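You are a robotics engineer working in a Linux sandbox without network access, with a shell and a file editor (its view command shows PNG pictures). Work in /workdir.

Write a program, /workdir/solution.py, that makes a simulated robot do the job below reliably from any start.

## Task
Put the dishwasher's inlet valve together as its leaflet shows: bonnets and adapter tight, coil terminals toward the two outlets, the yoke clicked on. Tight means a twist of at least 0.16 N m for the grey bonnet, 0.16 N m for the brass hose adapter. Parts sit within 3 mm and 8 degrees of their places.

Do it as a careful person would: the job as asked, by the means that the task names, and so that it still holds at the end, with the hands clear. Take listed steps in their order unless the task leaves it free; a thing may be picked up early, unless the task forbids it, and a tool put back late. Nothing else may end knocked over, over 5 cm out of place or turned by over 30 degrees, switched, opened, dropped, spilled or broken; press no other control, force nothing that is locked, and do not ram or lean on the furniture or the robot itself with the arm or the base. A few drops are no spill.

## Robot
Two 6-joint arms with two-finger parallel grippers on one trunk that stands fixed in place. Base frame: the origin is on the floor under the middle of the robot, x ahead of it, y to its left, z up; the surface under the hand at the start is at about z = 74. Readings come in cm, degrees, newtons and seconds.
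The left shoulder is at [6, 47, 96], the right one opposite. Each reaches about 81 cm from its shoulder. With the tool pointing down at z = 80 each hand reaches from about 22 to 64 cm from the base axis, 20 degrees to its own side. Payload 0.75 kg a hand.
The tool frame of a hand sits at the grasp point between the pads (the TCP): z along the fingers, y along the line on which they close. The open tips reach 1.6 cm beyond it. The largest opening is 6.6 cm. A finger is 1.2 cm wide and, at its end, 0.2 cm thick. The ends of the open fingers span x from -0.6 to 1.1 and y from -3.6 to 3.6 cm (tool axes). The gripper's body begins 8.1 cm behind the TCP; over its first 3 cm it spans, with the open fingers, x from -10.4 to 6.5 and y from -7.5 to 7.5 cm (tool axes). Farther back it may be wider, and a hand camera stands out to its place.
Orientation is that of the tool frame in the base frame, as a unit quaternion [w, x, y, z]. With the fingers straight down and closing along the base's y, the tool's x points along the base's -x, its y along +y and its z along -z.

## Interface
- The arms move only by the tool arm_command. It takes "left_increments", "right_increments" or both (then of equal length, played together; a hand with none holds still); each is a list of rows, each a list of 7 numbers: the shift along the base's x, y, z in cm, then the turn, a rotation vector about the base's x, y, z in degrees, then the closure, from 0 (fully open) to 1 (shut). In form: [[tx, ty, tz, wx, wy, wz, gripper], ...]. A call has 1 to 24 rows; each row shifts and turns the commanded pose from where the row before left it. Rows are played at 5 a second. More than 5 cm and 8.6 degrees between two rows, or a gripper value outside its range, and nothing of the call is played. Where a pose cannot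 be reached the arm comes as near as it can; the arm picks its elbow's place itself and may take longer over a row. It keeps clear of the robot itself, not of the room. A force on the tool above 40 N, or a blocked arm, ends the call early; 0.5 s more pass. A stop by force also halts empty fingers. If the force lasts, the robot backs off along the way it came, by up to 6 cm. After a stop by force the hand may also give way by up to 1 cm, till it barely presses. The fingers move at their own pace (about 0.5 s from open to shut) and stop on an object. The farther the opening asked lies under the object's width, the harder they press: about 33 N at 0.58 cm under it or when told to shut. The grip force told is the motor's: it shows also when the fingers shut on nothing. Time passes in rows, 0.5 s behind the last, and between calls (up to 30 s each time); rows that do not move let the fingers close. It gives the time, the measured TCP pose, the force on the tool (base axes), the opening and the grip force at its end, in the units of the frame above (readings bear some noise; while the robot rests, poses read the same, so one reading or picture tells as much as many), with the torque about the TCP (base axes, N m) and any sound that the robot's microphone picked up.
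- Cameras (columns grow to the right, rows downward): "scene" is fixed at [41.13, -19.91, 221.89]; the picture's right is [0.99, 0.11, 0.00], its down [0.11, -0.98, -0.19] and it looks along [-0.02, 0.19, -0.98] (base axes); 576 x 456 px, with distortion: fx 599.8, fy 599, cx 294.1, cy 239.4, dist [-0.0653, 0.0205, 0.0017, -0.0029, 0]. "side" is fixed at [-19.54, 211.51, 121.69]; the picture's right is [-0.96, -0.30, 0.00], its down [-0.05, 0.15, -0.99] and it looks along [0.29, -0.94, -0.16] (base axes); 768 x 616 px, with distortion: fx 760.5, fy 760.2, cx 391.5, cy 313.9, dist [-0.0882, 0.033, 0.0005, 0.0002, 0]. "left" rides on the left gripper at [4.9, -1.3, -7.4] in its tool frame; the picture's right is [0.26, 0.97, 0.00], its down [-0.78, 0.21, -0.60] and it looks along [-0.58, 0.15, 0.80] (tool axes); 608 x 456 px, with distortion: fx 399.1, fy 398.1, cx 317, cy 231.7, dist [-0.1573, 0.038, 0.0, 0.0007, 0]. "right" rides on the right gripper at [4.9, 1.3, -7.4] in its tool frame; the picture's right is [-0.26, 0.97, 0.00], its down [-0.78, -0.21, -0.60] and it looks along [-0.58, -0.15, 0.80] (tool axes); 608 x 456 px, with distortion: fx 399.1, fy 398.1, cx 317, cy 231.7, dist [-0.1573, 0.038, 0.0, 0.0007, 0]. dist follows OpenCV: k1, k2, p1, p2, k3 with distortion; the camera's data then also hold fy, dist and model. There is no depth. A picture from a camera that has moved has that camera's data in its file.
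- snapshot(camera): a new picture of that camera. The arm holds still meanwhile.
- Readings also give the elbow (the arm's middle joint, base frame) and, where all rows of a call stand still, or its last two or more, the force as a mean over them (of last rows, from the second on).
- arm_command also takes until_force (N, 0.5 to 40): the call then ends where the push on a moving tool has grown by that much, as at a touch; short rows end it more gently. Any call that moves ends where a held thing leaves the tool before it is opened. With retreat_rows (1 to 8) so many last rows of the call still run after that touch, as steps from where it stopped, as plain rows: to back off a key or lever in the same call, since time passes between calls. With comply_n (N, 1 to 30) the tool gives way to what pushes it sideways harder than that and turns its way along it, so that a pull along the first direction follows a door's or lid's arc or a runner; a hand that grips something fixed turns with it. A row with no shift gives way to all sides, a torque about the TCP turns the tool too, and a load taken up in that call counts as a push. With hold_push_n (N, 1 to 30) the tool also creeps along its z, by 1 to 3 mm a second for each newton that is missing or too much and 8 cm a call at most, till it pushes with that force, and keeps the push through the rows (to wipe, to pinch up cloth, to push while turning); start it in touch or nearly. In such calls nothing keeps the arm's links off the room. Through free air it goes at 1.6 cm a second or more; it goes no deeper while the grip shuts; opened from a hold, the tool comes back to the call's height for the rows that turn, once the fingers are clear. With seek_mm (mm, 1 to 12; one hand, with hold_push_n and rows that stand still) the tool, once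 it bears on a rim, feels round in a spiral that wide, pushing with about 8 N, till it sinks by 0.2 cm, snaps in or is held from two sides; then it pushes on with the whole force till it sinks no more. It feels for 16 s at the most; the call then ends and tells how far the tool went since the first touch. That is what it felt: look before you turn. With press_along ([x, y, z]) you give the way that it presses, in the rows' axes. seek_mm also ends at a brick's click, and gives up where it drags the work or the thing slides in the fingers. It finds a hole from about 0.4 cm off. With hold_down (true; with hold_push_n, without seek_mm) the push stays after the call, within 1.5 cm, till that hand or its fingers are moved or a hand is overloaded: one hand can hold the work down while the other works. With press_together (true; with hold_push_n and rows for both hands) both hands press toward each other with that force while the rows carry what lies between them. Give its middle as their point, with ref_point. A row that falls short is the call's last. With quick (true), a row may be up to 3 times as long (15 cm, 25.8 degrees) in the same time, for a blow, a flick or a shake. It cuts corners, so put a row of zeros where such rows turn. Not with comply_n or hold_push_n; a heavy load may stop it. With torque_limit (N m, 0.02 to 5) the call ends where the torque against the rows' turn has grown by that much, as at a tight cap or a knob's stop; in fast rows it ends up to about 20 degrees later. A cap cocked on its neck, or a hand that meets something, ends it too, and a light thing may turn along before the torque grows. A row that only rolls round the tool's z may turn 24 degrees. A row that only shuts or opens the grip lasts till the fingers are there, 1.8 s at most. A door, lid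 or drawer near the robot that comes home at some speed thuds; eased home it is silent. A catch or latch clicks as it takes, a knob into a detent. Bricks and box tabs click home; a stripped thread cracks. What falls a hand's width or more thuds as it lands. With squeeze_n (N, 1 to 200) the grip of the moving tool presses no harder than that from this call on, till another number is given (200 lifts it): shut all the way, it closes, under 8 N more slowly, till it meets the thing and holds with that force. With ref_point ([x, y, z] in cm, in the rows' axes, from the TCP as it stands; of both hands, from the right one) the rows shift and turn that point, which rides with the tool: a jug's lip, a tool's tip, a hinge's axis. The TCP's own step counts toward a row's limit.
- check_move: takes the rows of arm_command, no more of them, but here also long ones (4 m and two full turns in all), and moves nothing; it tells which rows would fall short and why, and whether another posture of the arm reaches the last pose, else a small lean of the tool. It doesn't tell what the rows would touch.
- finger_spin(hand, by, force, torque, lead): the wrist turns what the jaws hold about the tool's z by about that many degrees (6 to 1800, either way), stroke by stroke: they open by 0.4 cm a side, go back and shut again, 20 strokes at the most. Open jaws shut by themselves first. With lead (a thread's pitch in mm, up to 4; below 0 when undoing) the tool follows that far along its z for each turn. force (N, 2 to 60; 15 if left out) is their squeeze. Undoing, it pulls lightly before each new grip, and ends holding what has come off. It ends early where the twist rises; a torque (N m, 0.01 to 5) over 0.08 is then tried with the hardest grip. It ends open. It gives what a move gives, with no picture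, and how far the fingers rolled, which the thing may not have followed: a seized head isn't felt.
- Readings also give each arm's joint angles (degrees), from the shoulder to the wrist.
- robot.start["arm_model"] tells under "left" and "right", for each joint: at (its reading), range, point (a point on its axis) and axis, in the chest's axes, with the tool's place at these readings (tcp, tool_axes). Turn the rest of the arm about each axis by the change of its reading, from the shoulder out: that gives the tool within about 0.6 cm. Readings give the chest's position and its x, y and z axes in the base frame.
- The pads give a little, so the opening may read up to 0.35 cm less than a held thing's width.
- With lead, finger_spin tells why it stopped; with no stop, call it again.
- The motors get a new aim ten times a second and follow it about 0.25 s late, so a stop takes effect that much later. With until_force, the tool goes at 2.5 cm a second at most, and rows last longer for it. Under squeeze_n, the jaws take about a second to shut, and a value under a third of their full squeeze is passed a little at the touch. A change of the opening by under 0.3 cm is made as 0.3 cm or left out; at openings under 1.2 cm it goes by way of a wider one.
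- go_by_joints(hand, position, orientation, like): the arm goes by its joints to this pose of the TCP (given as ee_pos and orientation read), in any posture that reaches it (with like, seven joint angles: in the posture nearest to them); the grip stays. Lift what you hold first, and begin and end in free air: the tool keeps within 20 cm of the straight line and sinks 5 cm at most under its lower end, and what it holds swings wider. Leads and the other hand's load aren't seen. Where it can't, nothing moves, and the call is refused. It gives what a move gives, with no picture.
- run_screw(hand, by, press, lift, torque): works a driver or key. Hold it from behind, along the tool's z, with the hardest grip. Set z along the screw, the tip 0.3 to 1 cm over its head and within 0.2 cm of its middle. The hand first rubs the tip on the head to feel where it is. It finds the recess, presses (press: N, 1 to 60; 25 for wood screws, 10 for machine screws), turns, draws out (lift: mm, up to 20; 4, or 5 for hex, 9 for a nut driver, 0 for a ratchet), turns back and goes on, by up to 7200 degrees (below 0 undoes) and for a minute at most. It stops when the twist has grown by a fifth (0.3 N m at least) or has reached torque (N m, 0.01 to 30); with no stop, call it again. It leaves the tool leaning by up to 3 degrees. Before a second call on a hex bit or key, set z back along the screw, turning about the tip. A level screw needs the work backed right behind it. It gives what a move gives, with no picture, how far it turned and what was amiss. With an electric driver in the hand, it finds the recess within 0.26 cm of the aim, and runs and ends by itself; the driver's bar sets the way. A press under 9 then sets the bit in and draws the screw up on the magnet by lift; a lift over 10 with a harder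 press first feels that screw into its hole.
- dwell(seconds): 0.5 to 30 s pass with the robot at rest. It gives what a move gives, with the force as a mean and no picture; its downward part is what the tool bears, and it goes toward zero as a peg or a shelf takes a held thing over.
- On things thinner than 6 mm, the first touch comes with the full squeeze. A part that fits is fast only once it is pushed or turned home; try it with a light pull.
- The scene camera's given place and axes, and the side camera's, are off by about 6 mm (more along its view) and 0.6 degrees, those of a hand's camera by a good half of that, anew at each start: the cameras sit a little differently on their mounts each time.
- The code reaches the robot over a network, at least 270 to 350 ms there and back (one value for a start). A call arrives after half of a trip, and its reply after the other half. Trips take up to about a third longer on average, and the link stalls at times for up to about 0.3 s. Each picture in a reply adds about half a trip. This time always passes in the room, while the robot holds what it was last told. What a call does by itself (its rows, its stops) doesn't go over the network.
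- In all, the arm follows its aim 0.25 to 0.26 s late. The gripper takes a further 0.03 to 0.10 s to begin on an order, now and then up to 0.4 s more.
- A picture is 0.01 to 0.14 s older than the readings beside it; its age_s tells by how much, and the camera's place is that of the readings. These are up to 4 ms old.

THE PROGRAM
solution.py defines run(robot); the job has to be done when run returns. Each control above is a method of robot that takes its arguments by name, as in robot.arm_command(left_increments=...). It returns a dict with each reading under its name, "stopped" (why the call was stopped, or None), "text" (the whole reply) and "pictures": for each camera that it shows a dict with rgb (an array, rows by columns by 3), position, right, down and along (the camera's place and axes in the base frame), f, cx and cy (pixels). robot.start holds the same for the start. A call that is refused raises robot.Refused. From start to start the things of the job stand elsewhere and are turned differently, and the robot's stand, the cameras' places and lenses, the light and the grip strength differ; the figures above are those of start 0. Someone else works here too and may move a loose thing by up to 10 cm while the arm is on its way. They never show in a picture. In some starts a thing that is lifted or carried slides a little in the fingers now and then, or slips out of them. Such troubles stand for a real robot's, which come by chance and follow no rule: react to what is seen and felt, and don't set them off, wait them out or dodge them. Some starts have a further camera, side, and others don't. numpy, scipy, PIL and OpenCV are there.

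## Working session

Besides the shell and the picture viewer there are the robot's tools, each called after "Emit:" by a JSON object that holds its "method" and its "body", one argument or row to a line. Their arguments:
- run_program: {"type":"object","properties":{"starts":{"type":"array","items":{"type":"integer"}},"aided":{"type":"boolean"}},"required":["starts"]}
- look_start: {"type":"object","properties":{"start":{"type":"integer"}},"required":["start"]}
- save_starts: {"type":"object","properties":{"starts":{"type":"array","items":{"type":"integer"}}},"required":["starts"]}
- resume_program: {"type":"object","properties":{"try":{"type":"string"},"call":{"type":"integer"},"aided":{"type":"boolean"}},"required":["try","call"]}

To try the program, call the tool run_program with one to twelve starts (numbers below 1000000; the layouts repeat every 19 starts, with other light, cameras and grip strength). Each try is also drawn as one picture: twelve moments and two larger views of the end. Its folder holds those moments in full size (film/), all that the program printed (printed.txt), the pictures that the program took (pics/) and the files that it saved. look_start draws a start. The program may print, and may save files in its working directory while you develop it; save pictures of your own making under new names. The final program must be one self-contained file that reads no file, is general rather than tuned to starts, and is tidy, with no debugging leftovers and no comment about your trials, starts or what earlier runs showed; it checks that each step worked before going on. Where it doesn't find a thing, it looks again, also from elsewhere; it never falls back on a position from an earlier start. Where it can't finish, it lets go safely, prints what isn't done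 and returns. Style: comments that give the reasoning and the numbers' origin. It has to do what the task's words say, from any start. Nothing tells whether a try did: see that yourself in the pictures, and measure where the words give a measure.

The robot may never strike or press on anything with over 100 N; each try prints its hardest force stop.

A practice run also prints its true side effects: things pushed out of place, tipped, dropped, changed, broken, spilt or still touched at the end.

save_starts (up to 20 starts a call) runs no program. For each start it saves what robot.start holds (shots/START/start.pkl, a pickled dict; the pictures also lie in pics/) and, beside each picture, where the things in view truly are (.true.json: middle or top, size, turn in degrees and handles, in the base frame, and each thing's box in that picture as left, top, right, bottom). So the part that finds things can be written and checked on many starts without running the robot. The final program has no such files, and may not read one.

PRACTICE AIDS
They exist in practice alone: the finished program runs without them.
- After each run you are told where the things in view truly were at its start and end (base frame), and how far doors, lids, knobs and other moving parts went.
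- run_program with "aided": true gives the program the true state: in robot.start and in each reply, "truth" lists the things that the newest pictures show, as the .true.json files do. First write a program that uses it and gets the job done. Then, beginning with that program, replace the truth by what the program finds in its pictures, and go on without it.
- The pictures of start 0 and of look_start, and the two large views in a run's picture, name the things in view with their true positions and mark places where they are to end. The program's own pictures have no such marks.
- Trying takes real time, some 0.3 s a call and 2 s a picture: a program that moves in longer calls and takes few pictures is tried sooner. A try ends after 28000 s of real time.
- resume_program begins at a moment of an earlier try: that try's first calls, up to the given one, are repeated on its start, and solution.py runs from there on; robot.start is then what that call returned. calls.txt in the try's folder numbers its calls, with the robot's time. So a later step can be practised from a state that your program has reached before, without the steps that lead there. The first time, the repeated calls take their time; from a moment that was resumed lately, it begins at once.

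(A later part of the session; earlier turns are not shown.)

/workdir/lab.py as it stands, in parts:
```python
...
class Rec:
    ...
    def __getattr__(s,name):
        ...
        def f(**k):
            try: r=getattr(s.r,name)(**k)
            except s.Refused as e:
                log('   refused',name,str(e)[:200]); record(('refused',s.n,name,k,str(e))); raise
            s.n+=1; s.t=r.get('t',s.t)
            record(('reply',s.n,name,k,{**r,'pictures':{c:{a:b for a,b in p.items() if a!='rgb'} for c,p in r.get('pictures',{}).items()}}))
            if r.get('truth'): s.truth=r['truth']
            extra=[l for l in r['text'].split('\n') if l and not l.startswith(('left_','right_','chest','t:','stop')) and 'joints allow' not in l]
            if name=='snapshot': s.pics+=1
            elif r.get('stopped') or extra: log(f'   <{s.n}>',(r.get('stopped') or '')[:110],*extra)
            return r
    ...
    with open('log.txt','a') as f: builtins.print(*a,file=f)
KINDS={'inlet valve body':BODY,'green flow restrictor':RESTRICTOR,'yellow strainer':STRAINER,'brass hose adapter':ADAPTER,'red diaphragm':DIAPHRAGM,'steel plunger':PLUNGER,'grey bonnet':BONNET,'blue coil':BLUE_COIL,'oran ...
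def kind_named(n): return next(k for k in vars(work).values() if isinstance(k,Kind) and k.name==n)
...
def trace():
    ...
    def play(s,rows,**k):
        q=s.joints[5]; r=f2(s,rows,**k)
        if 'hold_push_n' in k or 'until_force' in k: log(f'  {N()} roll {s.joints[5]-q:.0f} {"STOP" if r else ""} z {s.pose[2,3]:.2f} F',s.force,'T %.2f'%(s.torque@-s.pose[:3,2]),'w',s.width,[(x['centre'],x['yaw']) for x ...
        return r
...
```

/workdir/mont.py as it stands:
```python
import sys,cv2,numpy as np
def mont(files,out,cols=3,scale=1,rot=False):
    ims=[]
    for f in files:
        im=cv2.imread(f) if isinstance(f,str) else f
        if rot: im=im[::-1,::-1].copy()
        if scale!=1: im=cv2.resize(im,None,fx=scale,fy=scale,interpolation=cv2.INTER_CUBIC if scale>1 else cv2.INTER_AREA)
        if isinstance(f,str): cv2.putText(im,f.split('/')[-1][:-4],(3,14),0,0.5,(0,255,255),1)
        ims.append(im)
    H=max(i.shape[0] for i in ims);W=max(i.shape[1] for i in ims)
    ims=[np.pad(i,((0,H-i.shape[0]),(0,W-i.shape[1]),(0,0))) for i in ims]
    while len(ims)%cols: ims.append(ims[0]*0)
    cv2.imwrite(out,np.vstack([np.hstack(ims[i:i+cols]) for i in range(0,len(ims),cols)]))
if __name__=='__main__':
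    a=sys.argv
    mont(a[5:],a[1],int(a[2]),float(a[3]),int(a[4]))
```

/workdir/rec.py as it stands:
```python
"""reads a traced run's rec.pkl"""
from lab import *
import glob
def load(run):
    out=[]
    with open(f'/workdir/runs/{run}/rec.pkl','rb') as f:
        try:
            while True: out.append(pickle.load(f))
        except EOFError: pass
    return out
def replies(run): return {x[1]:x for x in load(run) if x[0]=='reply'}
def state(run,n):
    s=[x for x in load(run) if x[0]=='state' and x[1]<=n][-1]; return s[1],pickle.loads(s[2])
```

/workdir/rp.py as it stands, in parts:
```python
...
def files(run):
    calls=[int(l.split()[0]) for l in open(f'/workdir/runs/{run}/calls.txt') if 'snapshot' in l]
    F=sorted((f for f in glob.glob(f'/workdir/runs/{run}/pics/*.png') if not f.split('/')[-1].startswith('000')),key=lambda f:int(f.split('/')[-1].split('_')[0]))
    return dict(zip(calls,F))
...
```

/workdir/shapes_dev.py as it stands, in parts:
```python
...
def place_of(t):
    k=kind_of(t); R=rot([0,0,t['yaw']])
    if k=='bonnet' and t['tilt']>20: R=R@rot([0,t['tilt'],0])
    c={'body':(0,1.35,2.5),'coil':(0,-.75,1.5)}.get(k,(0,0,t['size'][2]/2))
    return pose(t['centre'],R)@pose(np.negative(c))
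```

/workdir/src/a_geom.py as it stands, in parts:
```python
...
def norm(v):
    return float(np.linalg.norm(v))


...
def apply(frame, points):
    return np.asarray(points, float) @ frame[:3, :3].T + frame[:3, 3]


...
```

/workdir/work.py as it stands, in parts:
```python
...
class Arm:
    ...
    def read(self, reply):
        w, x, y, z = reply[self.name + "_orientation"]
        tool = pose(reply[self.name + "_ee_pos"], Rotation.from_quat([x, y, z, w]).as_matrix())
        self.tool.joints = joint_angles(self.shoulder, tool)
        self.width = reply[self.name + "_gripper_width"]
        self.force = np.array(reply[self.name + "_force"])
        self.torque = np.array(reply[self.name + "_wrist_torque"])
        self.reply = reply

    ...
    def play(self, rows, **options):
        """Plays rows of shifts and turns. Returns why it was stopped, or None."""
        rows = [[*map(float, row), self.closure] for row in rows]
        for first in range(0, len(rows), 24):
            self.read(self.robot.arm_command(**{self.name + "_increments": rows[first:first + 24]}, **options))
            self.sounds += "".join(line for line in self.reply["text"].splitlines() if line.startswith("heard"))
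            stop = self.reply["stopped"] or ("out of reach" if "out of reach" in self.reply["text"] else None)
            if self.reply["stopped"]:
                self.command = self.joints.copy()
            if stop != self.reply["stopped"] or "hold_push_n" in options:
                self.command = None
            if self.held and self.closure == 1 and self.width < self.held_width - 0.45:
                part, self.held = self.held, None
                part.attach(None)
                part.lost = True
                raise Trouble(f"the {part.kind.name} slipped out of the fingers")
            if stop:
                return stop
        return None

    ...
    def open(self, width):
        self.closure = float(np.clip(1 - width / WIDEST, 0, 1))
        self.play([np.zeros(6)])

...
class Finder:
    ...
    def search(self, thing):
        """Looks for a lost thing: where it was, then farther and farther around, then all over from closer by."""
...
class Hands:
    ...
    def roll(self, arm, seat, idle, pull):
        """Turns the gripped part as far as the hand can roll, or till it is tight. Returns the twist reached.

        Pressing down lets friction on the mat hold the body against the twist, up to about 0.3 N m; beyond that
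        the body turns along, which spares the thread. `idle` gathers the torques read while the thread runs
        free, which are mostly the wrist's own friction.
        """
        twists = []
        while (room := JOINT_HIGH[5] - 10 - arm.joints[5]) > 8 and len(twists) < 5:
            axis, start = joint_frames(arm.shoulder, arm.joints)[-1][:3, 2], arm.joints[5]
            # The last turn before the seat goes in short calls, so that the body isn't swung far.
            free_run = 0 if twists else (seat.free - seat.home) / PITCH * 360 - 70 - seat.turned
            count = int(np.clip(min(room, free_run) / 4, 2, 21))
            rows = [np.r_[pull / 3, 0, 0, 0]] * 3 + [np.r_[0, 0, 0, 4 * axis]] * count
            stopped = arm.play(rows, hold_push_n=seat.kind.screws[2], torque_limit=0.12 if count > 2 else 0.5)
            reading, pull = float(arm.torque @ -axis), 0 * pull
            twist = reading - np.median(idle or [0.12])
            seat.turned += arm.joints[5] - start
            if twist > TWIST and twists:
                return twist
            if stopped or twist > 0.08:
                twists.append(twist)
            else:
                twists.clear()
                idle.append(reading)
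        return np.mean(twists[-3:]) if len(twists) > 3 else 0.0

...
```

```bash
cd /workdir; cat > rr.py <<'EOF'
"""python3 rr.py RUN first last: replies with the true state of what is near the hand"""
from rec import *
R=replies(sys.argv[1])
for n in range(int(sys.argv[2]),int(sys.argv[3])+1):
    _,_,name,k,r=R[n]
    if name=='snapshot': print(n,'snap'); continue
    h=k.get('hand') or ('left' if 'left_increments' in k else 'right'); T=r.get('truth') or []
    body=next((x for x in T if 'valve body' in x['name']),None); near=[x for x in T if x['name'] in KINDS and x is not body and norm(np.array(x['centre'][:2])-r[h+'_ee_pos'][:2])<3.5]
    near=sorted(near,key=lambda x:-x['centre'][2])[:int(sys.argv[4]) if len(sys.argv)>4 else 1]
    print(n,name[:3],len(k.get(h+'_increments',[])),{a:b for a,b in k.items() if a in('hold_push_n','torque_limit')}.values().__repr__()[12:-1],r[h+'_ee_pos'],r[h+'_force'],r[h+'_wrist_torque'],r[h+'_gripper_width'],
      body and (body['centre'][:2],body['yaw'],body['tilt']),[(x['name'].split()[-1],apply(inv(place_of(body)),x['centre']).round(2).tolist() if body else x['centre'],x['yaw'],x['tilt']) for x in near],'STOP' if r['stopped'] else '',*[l for l in r['text'].split('\n') if 'heard' in l])
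EOF
python3 rr.py 039_start19 609 623; python3 rr.py 039_start19 654 661; python3 rr.py 039_start10 586 600;  python3 rr.py 039_start18 517 526; python3 rr.py 039_start14 690 698
```

```text
609 arm 14 [] [39.26, 9.32, 85.03] [1.2, -0.2, 3.1] [0.03, 0.07, 0.03] 1.72 ([40.5, 12.2], -92.0, 0) [('bonnet', [2.95, 0.05, 8.9], -113.0, 0)] 
610 snap
611 arm 21 [] [39.24, 9.32, 82.7] [0.3, -1.8, 7.4] [0.0, 0.06, 0.02] 1.72 ([40.5, 12.2], -92.0, 0) [('bonnet', [2.95, 0.05, 6.5], -113.0, 0)] 
612 arm 2 [] [39.24, 9.32, 82.7] [0.8, -0.3, 6.1] [0.0, 0.06, -0.03] 1.72 ([40.5, 12.2], -92.0, 0) [('bonnet', [2.95, 0.05, 6.5], -113.0, 0)] 
613 arm 24 [15, 0.12] [39.36, 8.85, 82.45] [2.1, -0.7, 2.5] [0.01, 0.13, -0.09] 1.75 ([40.5, 12.2], -92.0, 0) [('bonnet', [3.44, 0.17, 6.3], -129.0, 3)] STOP
614 arm 5 [15, 0.5] [39.51, 8.26, 81.92] [-3.2, 3.5, 10.9] [0.07, 0.2, 0.14] 1.75 ([40.9, 12.0], -92.0, 0) [('bonnet', [3.65, -0.02, 6.4], -139.0, 8)] 
615 arm 24 [15, 0.12] [39.7, 7.89, 80.34] [-0.6, 1.2, 1.5] [0.01, -0.06, -0.06] 1.72 ([43.0, 10.7], -103.0, 0) [('bonnet', [3.43, -1.04, 5.9], 171.0, 21)] STOP
616 arm 5 [15, 0.5] [40.27, 7.2, 80.33] [-6.6, 8.0, 16.1] [0.0, -0.03, 0.23] 1.72 ([44.0, 9.6], -109.0, 0) [('plunger', [3.47, -1.05, 5.8], 125.0, 22)] 
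617 arm 5 [15, 0.5] [40.35, 7.16, 80.3] [-2.5, 4.4, 14.7] [-0.01, -0.02, 0.28] 1.72 ([44.2, 9.2], -112.0, 0) [('bonnet', [3.39, -1.16, 5.8], 156.0, 23)] 
618 arm 5 [15, 0.5] [40.44, 7.16, 80.3] [-3.7, 3.6, 16.4] [0.09, 0.1, 0.27] 1.72 ([44.5, 8.9], -115.0, 0) [('bonnet', [3.33, -1.29, 5.8], 148.0, 24)] 
619 arm 5 [15, 0.5] [40.52, 7.19, 80.29] [-2.2, 2.7, 17.0] [0.1, 0.06, 0.35] 1.72 ([44.6, 8.7], -117.0, 0) [('bonnet', [3.24, -1.26, 5.8], 140.0, 24)] 
620 arm 1 [] [40.52, 7.08, 80.19] [-3.3, 2.5, 11.9] [-0.16, -0.12, 0.11] 2.84 ([44.6, 8.7], -117.0, 0) [('plunger', [3.01, -0.82, 5.8], 113.0, 17)] 
621 go_ 0 [] [40.53, 7.07, 80.19] [-1.5, 1.7, 4.6] [-0.11, -0.05, -0.04] 2.84 ([44.6, 8.7], -117.0, 0) [('plunger', [3.01, -0.82, 5.8], 113.0, 16)] 
622 arm 8 [] [40.41, 7.25, 83.7] [0.8, 0.8, -3.0] [-0.11, -0.07, -0.03] 2.9 ([44.6, 8.7], -117.0, 0) [('plunger', [3.05, -0.01, 5.6], 113.0, 0)] 
623 snap
654 arm 2 [] [36.51, 9.72, 80.11] [-2.1, 2.6, 4.6] [-0.17, -0.01, -0.05] 1.78 ([38.3, 12.2], -101.0, 0) [('plunger', [3.01, 0.0, 5.6], 129.0, 0)] 
655 arm 24 [15, 0.12] [36.61, 9.68, 80.08] [3.3, -2.6, 2.6] [0.13, 0.15, -0.08] 1.78 ([38.3, 12.2], -101.0, 0) [('plunger', [3.01, 0.0, 5.6], 128.0, 0)] STOP
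656 arm 5 [15, 0.5] [36.87, 9.27, 80.1] [-4.4, 4.0, 17.4] [0.27, 0.38, 0.18] 1.78 ([38.7, 11.7], -102.0, 0) [('plunger', [2.96, -0.07, 5.6], 127.0, 0)] 
657 arm 24 [15, 0.12] [36.95, 9.18, 80.17] [-2.7, 2.3, 15.2] [0.27, 0.42, 0.24] 1.78 ([38.8, 11.7], -103.0, 0) [('plunger', [3.1, -0.09, 5.6], 125.0, 1)] 
658 arm 24 [15, 0.12] [36.92, 9.04, 80.15] [0.0, -1.4, 15.9] [0.4, 0.41, 0.27] 1.78 ([38.9, 11.6], -103.0, 0) [('plunger', [3.01, -0.11, 5.6], 125.0, 0)] 
659 arm 24 [15, 0.12] [36.87, 9.04, 80.16] [-2.4, 1.6, 16.3] [0.35, 0.38, 0.25] 1.78 ([39.0, 11.5], -103.0, 0) [('plunger', [3.01, -0.11, 5.6], 124.0, 0)] 
660 arm 13 [15, 0.12] [36.95, 9.07, 80.11] [-1.1, -0.3, 17.2] [0.43, 0.29, 0.26] 1.78 ([39.0, 11.5], -103.0, 0) [('plunger', [3.01, -0.11, 5.6], 124.0, 0)] 
661 arm 1 [] [36.86, 8.82, 80.12] [-4.2, 2.9, 14.0] [0.14, -0.12, 0.07] 2.97 ([39.1, 11.6], -104.0, 0) [('plunger', [2.91, 0.01, 5.6], 123.0, 0)] 
586 arm 21 [] [42.64, 14.97, 82.83] [0.8, -1.7, 6.7] [0.15, 0.16, -0.01] 1.79 ([44.3, 18.0], -97.0, 0) [('bonnet', [3.07, 0.12, 6.5], -129.0, 0)] 
587 arm 2 [] [42.65, 14.95, 82.82] [1.6, -0.8, 7.4] [0.21, 0.07, 0.03] 1.78 ([44.3, 18.0], -97.0, 0) [('bonnet', [3.07, 0.12, 6.5], -129.0, 0)] 
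588 arm 24 [15, 0.12] [41.77, 14.37, 82.66] [-3.5, 4.1, 0.0] [-0.03, -0.08, -0.1] 1.72 ([44.4, 18.0], -97.0, 0) [('bonnet', [3.65, -0.52, 6.4], 175.0, 13)] STOP
589 arm 5 [15, 0.5] [42.19, 13.88, 82.61] [-3.0, 2.1, 16.6] [0.44, 0.35, 0.23] 1.74 ([45.0, 17.5], -98.0, 0) [('bonnet', [3.7, -0.55, 6.4], 169.0, 14)] 
590 arm 5 [15, 0.5] [42.19, 13.91, 82.57] [-3.2, 2.4, 17.0] [0.32, 0.23, 0.2] 1.75 ([45.1, 17.4], -98.0, 0) [('bonnet', [3.62, -0.67, 6.4], 161.0, 14)] 
591 arm 5 [15, 0.5] [42.19, 13.99, 82.53] [-5.2, 4.7, 16.0] [0.29, 0.17, 0.26] 1.74 ([45.2, 17.3], -98.0, 0) [('bonnet', [3.53, -0.78, 6.4], 153.0, 14)] 
592 arm 5 [15, 0.5] [42.39, 13.88, 82.54] [-3.4, 2.6, 15.1] [0.28, -0.06, 0.19] 1.74 ([45.7, 16.8], -102.0, 0) [('bonnet', [3.44, -0.88, 6.4], 145.0, 14)] 
593 arm 24 [15, 0.12] [43.43, 14.57, 82.37] [4.7, 1.4, 16.5] [0.18, 0.15, 0.22] 1.72 ([46.1, 16.2], -106.0, 0) [('bonnet', [2.52, -0.53, 6.4], 63.0, 12)] 
594 arm 24 [15, 0.12] [43.94, 14.15, 82.41] [3.8, 1.3, 15.2] [-0.05, -0.15, 0.1] 1.72 ([45.9, 16.1], -108.0, 0) [('bonnet', [2.52, 0.07, 6.4], -20.0, 7)] 
595 arm 11 [15, 0.12] [43.71, 13.8, 82.44] [6.6, -2.7, 17.9] [0.03, -0.01, 0.14] 1.72 ([45.7, 16.1], -109.0, 0) [('bonnet', [2.83, 0.21, 6.5], -52.0, 1)] 
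596 arm 1 [] [42.84, 14.08, 81.22] [2.6, -0.8, 9.9] [0.03, 0.07, 0.08] 2.92 ([45.8, 16.1], -109.0, 0) [('bonnet', [2.92, -0.08, 6.5], -53.0, 3)] 
597 go_ 0 [] [42.88, 14.08, 81.24] [0.0, -0.5, 3.2] [-0.01, 0.02, -0.01] 2.92 ([45.8, 16.1], -109.0, 0) [('bonnet', [2.92, -0.08, 6.5], -53.0, 2)] 
598 arm 8 [] [42.64, 14.32, 84.94] [-0.3, 0.3, -4.1] [-0.04, -0.1, 0.07] 2.92 ([45.8, 16.1], -109.0, 0) [('bonnet', [3.02, -0.04, 6.2], -56.0, 0)] 
599 snap
600 arm 12 [] [47.59, 23.26, 92.12] [7.1, -3.6, 0.2] [0.09, 0.01, -0.1] 2.92 ([45.8, 16.1], -109.0, 0) [] 
517 arm 21 [] [43.89, 17.36, 82.69] [-0.1, -1.2, 4.8] [0.09, 0.15, -0.01] 1.72 ([45.1, 14.2], -89.0, 0) [('bonnet', [-2.92, 0.1, 6.5], -110.0, 0)] 
518 arm 2 [] [43.9, 17.36, 82.68] [-0.2, -0.3, 6.9] [0.1, 0.09, 0.02] 1.72 ([45.1, 14.2], -89.0, 0) [('bonnet', [-2.92, 0.1, 6.5], -110.0, 0)] 
519 arm 24 [15, 0.12] [43.38, 17.02, 82.06] [-7.0, 3.4, 15.4] [0.1, -0.01, 0.18] 1.76 ([45.2, 14.2], -89.0, 0) [('bonnet', [-2.63, -0.3, 6.4], 170.0, 8)] 
520 arm 24 [15, 0.12] [44.03, 17.61, 81.91] [-2.6, 1.6, 15.0] [0.08, -0.03, 0.12] 1.72 ([45.5, 14.0], -91.0, 0) [('bonnet', [-3.28, -0.11, 6.5], 86.0, 3)] 
521 arm 24 [15, 0.12] [44.26, 17.58, 81.06] [-2.1, 1.2, 14.7] [0.08, 0.14, 0.16] 1.74 ([45.4, 14.2], -91.0, 0) [('bonnet', [-2.98, -0.0, 6.2], 1.0, 0)] 
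522 arm 15 [15, 0.12] [44.31, 17.46, 80.88] [1.4, -0.9, 16.8] [0.03, 0.1, 0.14] 1.72 ([45.4, 14.2], -91.0, 0) [('bonnet', [-2.98, -0.0, 6.1], -47.0, 0)] 
523 arm 1 [] [44.21, 17.37, 80.77] [2.8, -2.9, 13.6] [0.15, 0.06, 0.09] 2.88 ([45.4, 14.2], -91.0, 0) [('bonnet', [-2.98, -0.0, 6.1], -48.0, 0)] 
524 go_ 0 [] [44.2, 17.34, 80.77] [-0.3, -0.5, 2.6] [0.11, 0.01, -0.03] 2.92 ([45.4, 14.2], -91.0, 0) [('bonnet', [-2.98, -0.0, 6.1], -48.0, 0)] 
525 arm 8 [] [44.09, 17.54, 84.47] [0.8, 0.0, -4.2] [-0.09, -0.06, 0.01] 2.94 ([45.4, 14.2], -91.0, 0) [('bonnet', [-2.98, -0.0, 6.1], -48.0, 0)] 
526 snap
690 arm 21 [] [47.14, 18.03, 82.86] [0.9, -1.4, 8.5] [0.05, 0.11, -0.04] 1.77 ([44.2, 16.9], -173.0, 0) [('bonnet', [-3.07, 0.12, 6.7], -148.0, 9)] 
691 arm 2 [] [47.13, 18.0, 82.84] [1.8, -1.3, 9.5] [0.11, 0.1, 0.03] 1.75 ([44.2, 16.9], -173.0, 0) [('bonnet', [-3.07, 0.12, 6.7], -148.0, 9)] 
692 arm 24 [15, 0.12] [47.04, 17.94, 82.58] [-1.9, 0.2, 15.4] [0.0, 0.22, 0.15] 1.7 ([44.2, 16.9], -173.0, 0) [('bonnet', [-3.14, 0.43, 6.5], 138.0, 2)] 
693 arm 24 [15, 0.12] [47.16, 17.95, 82.41] [-0.1, -1.5, 16.5] [0.14, 0.04, 0.13] 1.7 ([44.3, 16.9], -173.0, 0) [('bonnet', [-3.14, 0.43, 6.5], 54.0, 6)] 
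694 arm 24 [15, 0.12] [47.16, 18.12, 81.89] [1.7, -1.8, 16.8] [0.24, 0.45, 0.14] 1.73 ([44.4, 16.7], -175.0, 0) [('bonnet', [-2.93, 0.0, 6.2], -32.0, 0)] 
695 arm 16 [15, 0.12] [47.19, 18.07, 81.8] [-0.2, -0.3, 17.7] [0.11, 0.27, 0.13] 1.7 ([44.4, 16.7], -175.0, 0) [('bonnet', [-3.03, 0.01, 6.1], -83.0, 0)] 
696 arm 1 [] [47.19, 18.02, 81.84] [1.9, -2.1, -0.5] [0.08, 0.06, -0.01] 2.9 ([44.4, 16.7], -175.0, 0) [('bonnet', [-3.03, 0.01, 6.1], -83.0, 0)] 
697 go_ 0 [] [47.18, 18.03, 81.83] [-0.6, 1.2, 1.2] [-0.08, -0.02, 0.0] 2.9 ([44.4, 16.7], -175.0, 0) [('bonnet', [-3.03, 0.01, 6.1], -83.0, 0)] 
698 arm 8 [] [47.0, 18.22, 85.32] [0.0, 0.1, -2.7] [-0.01, -0.12, -0.02] 2.9 ([44.4, 16.7], -175.0, 0) [('bonnet', [-3.03, 0.01, 6.1], -83.0, 0)] 
```

```bash
cd /workdir; python3 - <<'EOF'
import glob,re
rows={}
for f in sorted(glob.glob('runs/039_*/log.txt')):
    L=open(f).read().split('\n'); kind=None
    for i,l in enumerate(L):
        m=re.search(r'gripped ([a-z ]+) (left|right) tilt (\d+)',l)
        if m: kind=m[1]; tilt=m[3]
        if 'to insert' in l: i0=i
        if 'inserted' in l or "didn't enter" in l:
            dn=[x for x in L[i0:i] if ' down ' in x][-1]
            rows.setdefault(kind,[]).append(f.split('/')[1][9:]+' t'+tilt+' '+re.sub(r'\s+',' ',dn)+' | '+re.sub(r'\s+',' ',l)[:62])
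for k in ('adapter','restrictor','plunger'): print(k); print('\n'.join(rows[k]))
for k in rows:
    if k not in('adapter','restrictor','plunger'): print(k,len(rows[k])); print('\n'.join(r for r in rows[k] if "didn't" in r))
EOF
```

```text
adapter
10 t1  [180] down 1.7 [-1.7 0.1 2.1] F [-1.7 1.8 6.4] |  [180] inserted [-0.01 5.22 5.01] true [-0.07 5.25 6.9 ] t0 y1
12 t0  [275] down 1.7 [ 0.9 -0.4 2.2] F [-0.7 0.7 6.2] |  [275] inserted [-0.1 5.44 5.02] true [-0.09 5.29 6.9 ] t1 y51
13 t0  [239] down 1.7 [-0.5 -0.5 -0.1] F [-0.2 -0.2 0.5] |  [239] inserted [0.04 5.46 4.79] true [0.08 5.43 6.7 ] t0 y-10
14 t0  [358] down 1.7 [0.5 0.6 3.4] F [-0.1 0.1 6.5] |  [358] inserted [-0.08 5.36 5.14] true [-0.08 5.53 6.9 ] t1 y-
16 t1  [210] down 1.7 [-0.5 0. -0.2] F [ 1. -1.1 5.4] |  [210] inserted [-0.05 5.41 4.78] true [0.02 5.35 6.6 ] t0 y-1
18 t0  [235] down 1.7 [-0. 0.3 2. ] F [ 0.5 -0.2 5.5] |  [235] inserted [-0.03 5.4 5. ] true [-0.2 5.35 6.9 ] t0 y72 b
19 t0  [182] down 1.7 [ 0.7 -0.8 -0.2] F [ 3.7 -3.6 3.2] |  [182] inserted [0.08 5.48 4.78] true [0.07 5.35 6.7 ] t0 y-62
20 t0  [306] down 1.7 [-0.4 -0.5 1.8] F [ 0.5 -1. 1.1] |  [306] inserted [0.04 5.38 4.98] true [0.03 5.45 6.8 ] t0 y-90
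22 t0  [256] down 1.7 [-0.1 0.3 -0.3] F [-0.5 0. 3.2] |  [256] inserted [0.04 5.42 4.77] true [-0.07 5.47 6.6 ] t0 y86
25 t0  [363] down 1.7 [-0.5 -0.1 -0.9] F [0.5 0.7 4.7] |  [363] inserted [-0.06 5.39 4.71] true [0.01 5.45 6.6 ] t0 y79
27 t1  [230] down 1.7 [-0.1 0. -0.2] F [ 0.4 -0.3 4.5] |  [230] inserted [-0.02 5.41 4.78] true [0.01 5.45 6.6 ] t0 y14
36 t0  [206] down 1.7 [-1.1 -0.5 2.1] F [-1.4 -2.5 7.2] |  [206] inserted [0.05 5.3 5.01] true [0.06 5.25 6.9 ] t0 y5 bo
restrictor
10 t0  [132] down 1.0 [-0.2 0.4 -0.2] F [-0.6 -0.3 1.5] |  [132] inserted [-0.04 5.38 4.53] true [-0.11 5.45 5.1 ] t0 y8
12 t30  [164] down 1.0 [-0.2 -0.5 1.4] F [-2.8 -6.3 3.6] |  [164] inserted [0.01 5.45 4.7 ] true [-0.01 5.41 5.2 ] t1 y16
13 t1  [152] down 1.0 [ 0.2 -0. 0.9] F [ 0. -1.6 1.6] |  [152] inserted [-0.01 5.39 4.65] true [0.01 5.31 5.3 ] t0 y17
14 t45  [167] down 1.0 [-0.4 0.5 3.6] F [1.5 1.7 3.9] | !! [167] Setback: the restrictor didn't enter its seat.
14 t45  [184] down 1.0 [0. 0.2 3.6] F [-0.8 -1.1 5.4] | !! [184] Setback: the restrictor didn't enter its seat.
14 t45  [201] down 1.0 [0. 0.5 3.5] F [0.6 0.9 3.8] | !! [201] Setback: the restrictor didn't enter its seat.
14 t0  [248] down 1.0 [0.7 0.5 2.1] F [ 3.1 -2.7 7.2] |  [248] inserted [-0.07 5.36 4.76] true [0.01 5.41 5.3 ] t1 y-6
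16 t30  [130] down 1.0 [-0.1 0.1 1.2] F [0. 2.4 2.4] |  [130] inserted [0. 5.43 4.68] true [0.02 5.35 5.3 ] t1 y13 bo
18 t46  [130] down 1.0 [-0.2 0.3 -0.2] F [-0.8 0.5 1.7] |  [130] inserted [-0.03 5.38 4.53] true [-0.1 5.35 5.1 ] t2 y94
19 t0  [128] down 1.0 [-0.1 0.4 -1. ] F [-0.5 1. 2.3] |  [128] inserted [-0.05 5.38 4.45] true [-0.03 5.35 5.1 ] t1 y3
20 t16  [187] down 1.0 [-0.2 -0.2 2. ] F [ 1.5 -1.1 1.8] |  [187] inserted [0.02 5.38 4.75] true [0.1 5.35 5.3 ] t0 y144 
22 t16  [170] down 1.0 [-0.2 0.5 2.1] F [0.9 1.5 2.7] |  [170] inserted [0.04 5.46 4.76] true [0.05 5.4 5.4 ] t2 y169 
25 t1  [212] down 1.0 [ 0.7 -0.7 4.3] F [ 0. -0.8 1.9] | !! [212] Setback: the restrictor didn't enter its seat.
25 t1  [223] down 1.0 [-0. 0.1 1. ] F [-2.7 5.3 2.1] |  [223] inserted [-0. 5.39 4.65] true [-0.06 5.45 5.2 ] t2 y-16
27 t0  [151] down 1.0 [-0.3 0.9 -0. ] F [ 0.8 -0.6 2.7] |  [151] inserted [-0.03 5.5 4.55] true [-0.09 5.46 5.2 ] t0 y-1
36 t0  [152] down 1.0 [ 0.4 0.7 -1. ] F [0.8 0.8 3. ] |  [152] inserted [-0.07 5.44 4.45] true [-0.04 5.35 5.1 ] t1 y9
plunger
10 t0  [353] down 1.3 [0.1 0.2 1. ] F [ 1.3 -1.4 2. ] |  [353] inserted [-3.02 0. 3.75] true [-3.03 -0.01 5.9 ] t1 y72
10 t14  [381] down 1.3 [0.2 0.1 0.3] F [ 0.8 -0.6 2.8] |  [381] inserted [3. 0.01 3.68] true [2.97 0. 5.7 ] t1 y171 bod
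12 t31  [496] down 1.3 [ 1.6 -2.7 7.2] F [-0.3 0.2 9.4] | !! [496] Setback: the plunger didn't enter its seat.
12 t31  [533] down 1.3 [ 0.6 -0.6 0.3] F [-0.7 0.2 3.9] |  [533] inserted [-3.1 0.06 3.68] true [-3.01 0.01 5.6 ] t1 y12
12 t30  [589] down 1.3 [0.4 0.3 2.4] F [-1.1 -2.5 1.8] |  [589] inserted [ 2.95 -0.05 3.89] true [ 2.95 -0.01 5.8 ] t1 
13 t0  [418] down 1.3 [-0.6 0. -0.8] F [-1.4 1. 3.2] |  [418] inserted [-2.93 -0. 3.57] true [-2.88 -0.16 5.6 ] t1 y1
13 t31  [469] down 1.3 [0.9 1.9 2.6] F [0.2 1.6 2.4] |  [469] inserted [ 2.93 -0.21 3.92] true [ 2.97 -0.15 6.4 ] t1 
14 t0  [575] down 1.3 [0.8 0.1 1.5] F [ 0.2 -1.4 3.3] |  [575] inserted [-3.09 -0.01 3.8 ] true [-2.99 0. 5.7 ] t0 y-1
14 t1  [602] down 1.3 [-0.1 0.6 -0.4] F [ 0.9 -0.3 2.6] |  [602] inserted [ 3.01 -0.08 3.61] true [ 3.15 -0.04 5.6 ] t0 
16 t1  [391] down 1.3 [ 0.5 -0.1 0.8] F [ 0.2 -0.8 2.3] |  [391] inserted [-2.95 -0.06 3.72] true [-2.98 -0.02 5.7 ] t0 
16 t1  [427] down 1.3 [-0.2 0.1 0.4] F [ 0.7 -1.5 1.5] |  [427] inserted [3. 0. 3.69] true [2.99 0.06 5.8 ] t0 y-31 bod
18 t0  [417] down 1.3 [-0.4 0.7 1.2] F [ 0. -0.7 2.2] |  [417] inserted [-3.06 -0.02 3.77] true [-3.12 0. 5.8 ] t0 y-5
18 t0  [439] down 1.3 [ 0.1 0.2 -0. ] F [0.1 0.7 1.9] |  [439] inserted [ 2.99 -0.01 3.65] true [ 2.88 -0. 5.6 ] t1 y-
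19 t0  [347] down 1.3 [-0.1 0.4 -0.6] F [ 1.4 -2.1 4.6] |  [347] inserted [-3.04 -0. 3.59] true [-3. -0.05 5.6 ] t0 y169
19 t0  [366] down 1.3 [ 0.8 -0.1 0. ] F [ 0.4 -1.3 1.8] |  [366] inserted [3.01 0.08 3.65] true [3. 0.05 5.7 ] t0 y-124 
20 t0  [538] down 1.3 [-0.7 0.9 1.4] F [ 1.9 -1.3 2.9] |  [538] inserted [-3.11 -0.05 3.79] true [-3. 0.05 5.9 ] t3 y19
20 t0  [588] down 1.3 [ 1.5 -1.7 7.3] F [ 0.8 -0.3 10.6] | !! [588] Setback: the plunger didn't enter its seat.
20 t0  [601] down 1.3 [-0.5 0.7 1. ] F [ 1.4 -1.5 2.5] |  [601] inserted [ 2.93 -0.06 3.75] true [ 3. -0.05 5.7 ] t1 y1
22 t30  [417] down 1.3 [ 0. 0.6 -0. ] F [ 0.9 -0.5 1.9] |  [417] inserted [-2.92 0.01 3.64] true [-2.99 0.14 5.7 ] t0 y-
22 t46  [443] down 1.3 [-0.6 0.1 0.2] F [0.5 0. 2.3] |  [443] inserted [3. 0.07 3.67] true [2.93 0.07 5.9 ] t2 y-137 
25 t15  [568] down 1.3 [ 0.5 -0.3 0.7] F [ 0.5 -0.4 1.7] |  [568] inserted [-2.93 -0.06 3.73] true [-3.12 0. 5.9 ] t1 y-1
25 t31  [602] down 1.3 [0.1 0.5 1.1] F [ 0.7 -1.1 3.3] |  [602] inserted [3.01 0.03 3.76] true [2.88 0.1 5.6 ] t0 y-79 
27 t0  [572] down 1.3 [ 1. -0.6 0.5] F [ 1.6 -0.2 2.2] |  [572] inserted [-2.88 -0.09 3.7 ] true [-2.95 -0.15 5.8 ] t1 
27 t0  [610] down 1.3 [-0. -0.1 -0.1] F [ 1.3 -1.1 1.5] |  [610] inserted [ 3.04 -0.03 3.64] true [2.66 0.06 6.5 ] t1 y-
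36 t0  [377] down 1.3 [-0.1 0.3 -0.6] F [ 0.9 -1.2 1.6] |  [377] inserted [-3.04 -0.01 3.59] true [-3.03 -0.01 5.7 ] t1 
36 t1  [410] down 1.3 [ 2.1 -3.3 6.4] F [ 4.1 -7.1 9. ] | !! [410] Setback: the plunger didn't enter its seat.
36 t1  [442] down 1.3 [-0. 0.3 1.6] F [ 1. -4.3 0.8] |  [442] inserted [2.97 0. 3.81] true [2.97 0.1 5.7 ] t1 y142 bo
strainer 13
25 t0  [277] down 1.4 [ 0.7 -1.6 8.3] F [ 0.6 -0.8 3. ] | !! [277] Setback: the strainer didn't enter its seat.
diaphragm 27
27 t0  [415] down 1.1 [ 0.1 -2.9 4.5] F [-3.9 4. 6.2] | !! [415] Setback: the diaphragm didn't enter its seat.
27 t0  [453] down 1.1 [ 0.7 -0.6 4.3] F [-2.9 3.2 7.1] | !! [453] Setback: the diaphragm didn't enter its seat.
27 t0  [486] down 1.1 [ 1.2 -1.5 4.4] F [ 2.2 -3.3 5. ] | !! [486] Setback: the diaphragm didn't enter its seat.
bonnet 25
14 t0  [873] down 2.6 [ 3.3 -4. 12. ] F [ 0.7 -0.2 14.5] | !! [873] Setback: the bonnet didn't enter its seat.
blue coil 10

orange coil 10

yoke 10
```

```bash
cd /workdir; awk -F'[][]' '$2>=425 && $2<=475' runs/039_start13/log.txt | grep -v 'valve body' | cut -c1-150; ls runs/039_start27/*.png runs/039_start13/*.png | tr '\n' ' '; grep -h 'plunger True' runs/039_*/log.txt | python3 -c "
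import sys,re,numpy as np
E=[]
for l in sys.stdin:
    m=re.search(r'True (.*) d \[(.*?)\] err\[(.*?)\]',l)
    if m:
        d=np.array(m[2].split(),float); e=np.array(m[3].split(),float)
        if abs(d[2])>2: print(l.strip())
"
```

```text
  [426] plunger True s0.61v1.00 s0.76v0.77 d [ 0.4 -0.  -0.1] err[-2.9  5.1 -0.2] tilt 0/0
  [429] aimed [-0.   0.6  0.1]
  [430] plunger True s0.69v1.00 d [-0.7 -0.4 -0. ] err[-3.6  4.6 -0.2] tilt 1/0
  [431] down 2.8 [-0.6 -0.2 -2.4] F [-4.8 -4.8  2.4]
  [435] aimed [0.1 0.1 0.6]
  [436] shut 1.09
 [436] gripped plunger right tilt 31 pitch 30 w 1.09/1.19 at [56.31 -4.76 77.09] q [  42.   57.   59.  -17.   35. -146.]
  [438] plunger True s0.62v0.97 d [ 0.4  0.3 -0.4] err[-3.6  4.4 -0.7] tilt 0/1
 [438] to insert
  [440] plunger True s0.70v0.97 d [-0.2 -0.1 -1.6] err[-4.   3.7 -2.6] tilt 1/1
  [445] aimed [-2.5  2.   0.4]
  [446] plunger True s0.67v0.97 d [ 0.   0.1 -0.4] err[-4.3  4.  -2.9] tilt 0/2
  [451] aimed [-1.8 -0.2  0.3]
  [452] plunger True s0.63v0.97 d [ 0.  0. -0.] err[-3.5  4.9 -2.7] tilt 0/2
  [453] aimed [ 0.1 -0.2  0.9]
  [454] plunger True s0.68v0.98 d [-0.   0.  -0.4] err[-3.9  4.8 -3.6] tilt 0/2
  [459] aimed [-0.6 -1.   0.3]
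  [460] plunger True s0.73v0.97 d [-0.2 -0.3 -1.2] err[-3.9  4.2 -5. ] tilt 2/2
  [462] aimed [-0.4 -0.   0.4]
  [463] plunger True s0.75v0.97 d [ 0.1  0.  -0.5] err[-4.2  3.9 -4.9] tilt 1/1
  [467] aimed [0.3 0.5 0.2]
  [468] plunger True s0.79v0.97 d [ 0.   0.  -0.2] err[-3.5  4.  -5.8] tilt 1/1
  [469] down 1.3 [0.9 1.9 2.6] F [0.2 1.6 2.4]
 [469] inserted [ 2.93 -0.21  3.92] true [ 2.97 -0.15  6.4 ] t1 y67 body[38.7, 9.3] 163.0
  [472] plunger True s0.47v1.00 s0.59v1.00 d [ 1.1 -0.3 10.3] err[-3.2  2.9 10.2] tilt 3/0
runs/039_start13/film.png runs/039_start13/jump_472_plunger.png runs/039_start13/miss_184_adapter.png runs/039_start27/film.png runs/039_start27/jump_1082_yoke.png runs/039_start27/jump_1103_yoke.png runs/039_start27/jump_598_plunger.png runs/039_start27/jump_603_plunger.png runs/039_start27/jump_616_plunger.png runs/039_start27/jump_618_plunger.png runs/039_start27/miss_1107_yoke.png runs/039_start27/miss_1111_yoke.png runs/039_start27/miss_1113_yoke.png runs/039_start27/miss_613_plunger.png [421] plunger True s0.63v0.93 d [-0.7  1.  -3.3] err[-2.9  4.4 -3.3] tilt 2/0
[472] plunger True s0.47v1.00 s0.59v1.00 d [ 1.1 -0.3 10.3] err[-3.2  2.9 10.2] tilt 3/0
[477] plunger True s0.63v0.97 d [-0.7  1.2 -7.5] err[-4.   4.2  2.7] tilt 4/0
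[479] plunger True s0.71v0.89 d [ 1.4  0.2 -5.1] err[-2.6  4.4 -2.4] tilt 0/0
[507] plunger True s0.64v0.95 d [-0.2  0.4 -2.4] err[-1.9  2.9 -1.4] tilt 2/1
[598] plunger True s0.57v0.95 s0.66v0.87 s0.69v0.87 d [  1.5  -0.8 -10.7] err[ -3.2   6.5 -10.1] tilt 7/0
[616] plunger True s0.32v0.92 s0.33v0.97 d [-1.   0.5 -3.2] err[53.6 10.4 -3.4] tilt 3/0
[618] plunger True s0.30v0.96 s0.37v0.97 d [-0.5 -1.   3. ] err[53.1  9.3 -0.3] tilt 5/0
```

```bash
cd /workdir; cat rp.py; rm -f v/a.png; python3 - <<'EOF'
import cv2,numpy as np
from rp import files
ims=[]
for run,ns in (('039_start27',(592,598,609,613,616,618)),('039_start13',(438,440,454,468,472,477))):
    F=files(run)
    for n in ns:
        im=cv2.imread(F[n]); 
        im=cv2.resize(im[130:400,190:460],None,fx=1.4,fy=1.4,interpolation=cv2.INTER_CUBIC); cv2.putText(im,f'{run[-2:]} {n}',(3,16),0,.6,(255,0,255),2); ims.append(im)
cv2.imwrite('v/a.png',np.vstack([np.hstack(ims[i:i+4]) for i in (0,4,8)]))
EOF
```

```text
"""pictures of a run by call number"""
import glob,json,sys,cv2,numpy as np
from mont import mont
def files(run):
    calls=[int(l.split()[0]) for l in open(f'/workdir/runs/{run}/calls.txt') if 'snapshot' in l]
    F=sorted((f for f in glob.glob(f'/workdir/runs/{run}/pics/*.png') if not f.split('/')[-1].startswith('000')),key=lambda f:int(f.split('/')[-1].split('_')[0]))
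    return dict(zip(calls,F))
def data(f):
    d=json.load(open(f[:-4]+'.json')); d['rgb']=cv2.imread(f)[:,:,::-1]; return d
if __name__=='__main__':
    F=files(sys.argv[1]); ims=[]
    for c in sys.argv[4:]:
        im=cv2.imread(F[int(c)]); cv2.putText(im,c,(3,20),0,.7,(0,255,255),2); ims.append(im)
    mont(ims,'/workdir/v/a.png',int(sys.argv[2]),float(sys.argv[3]))
```

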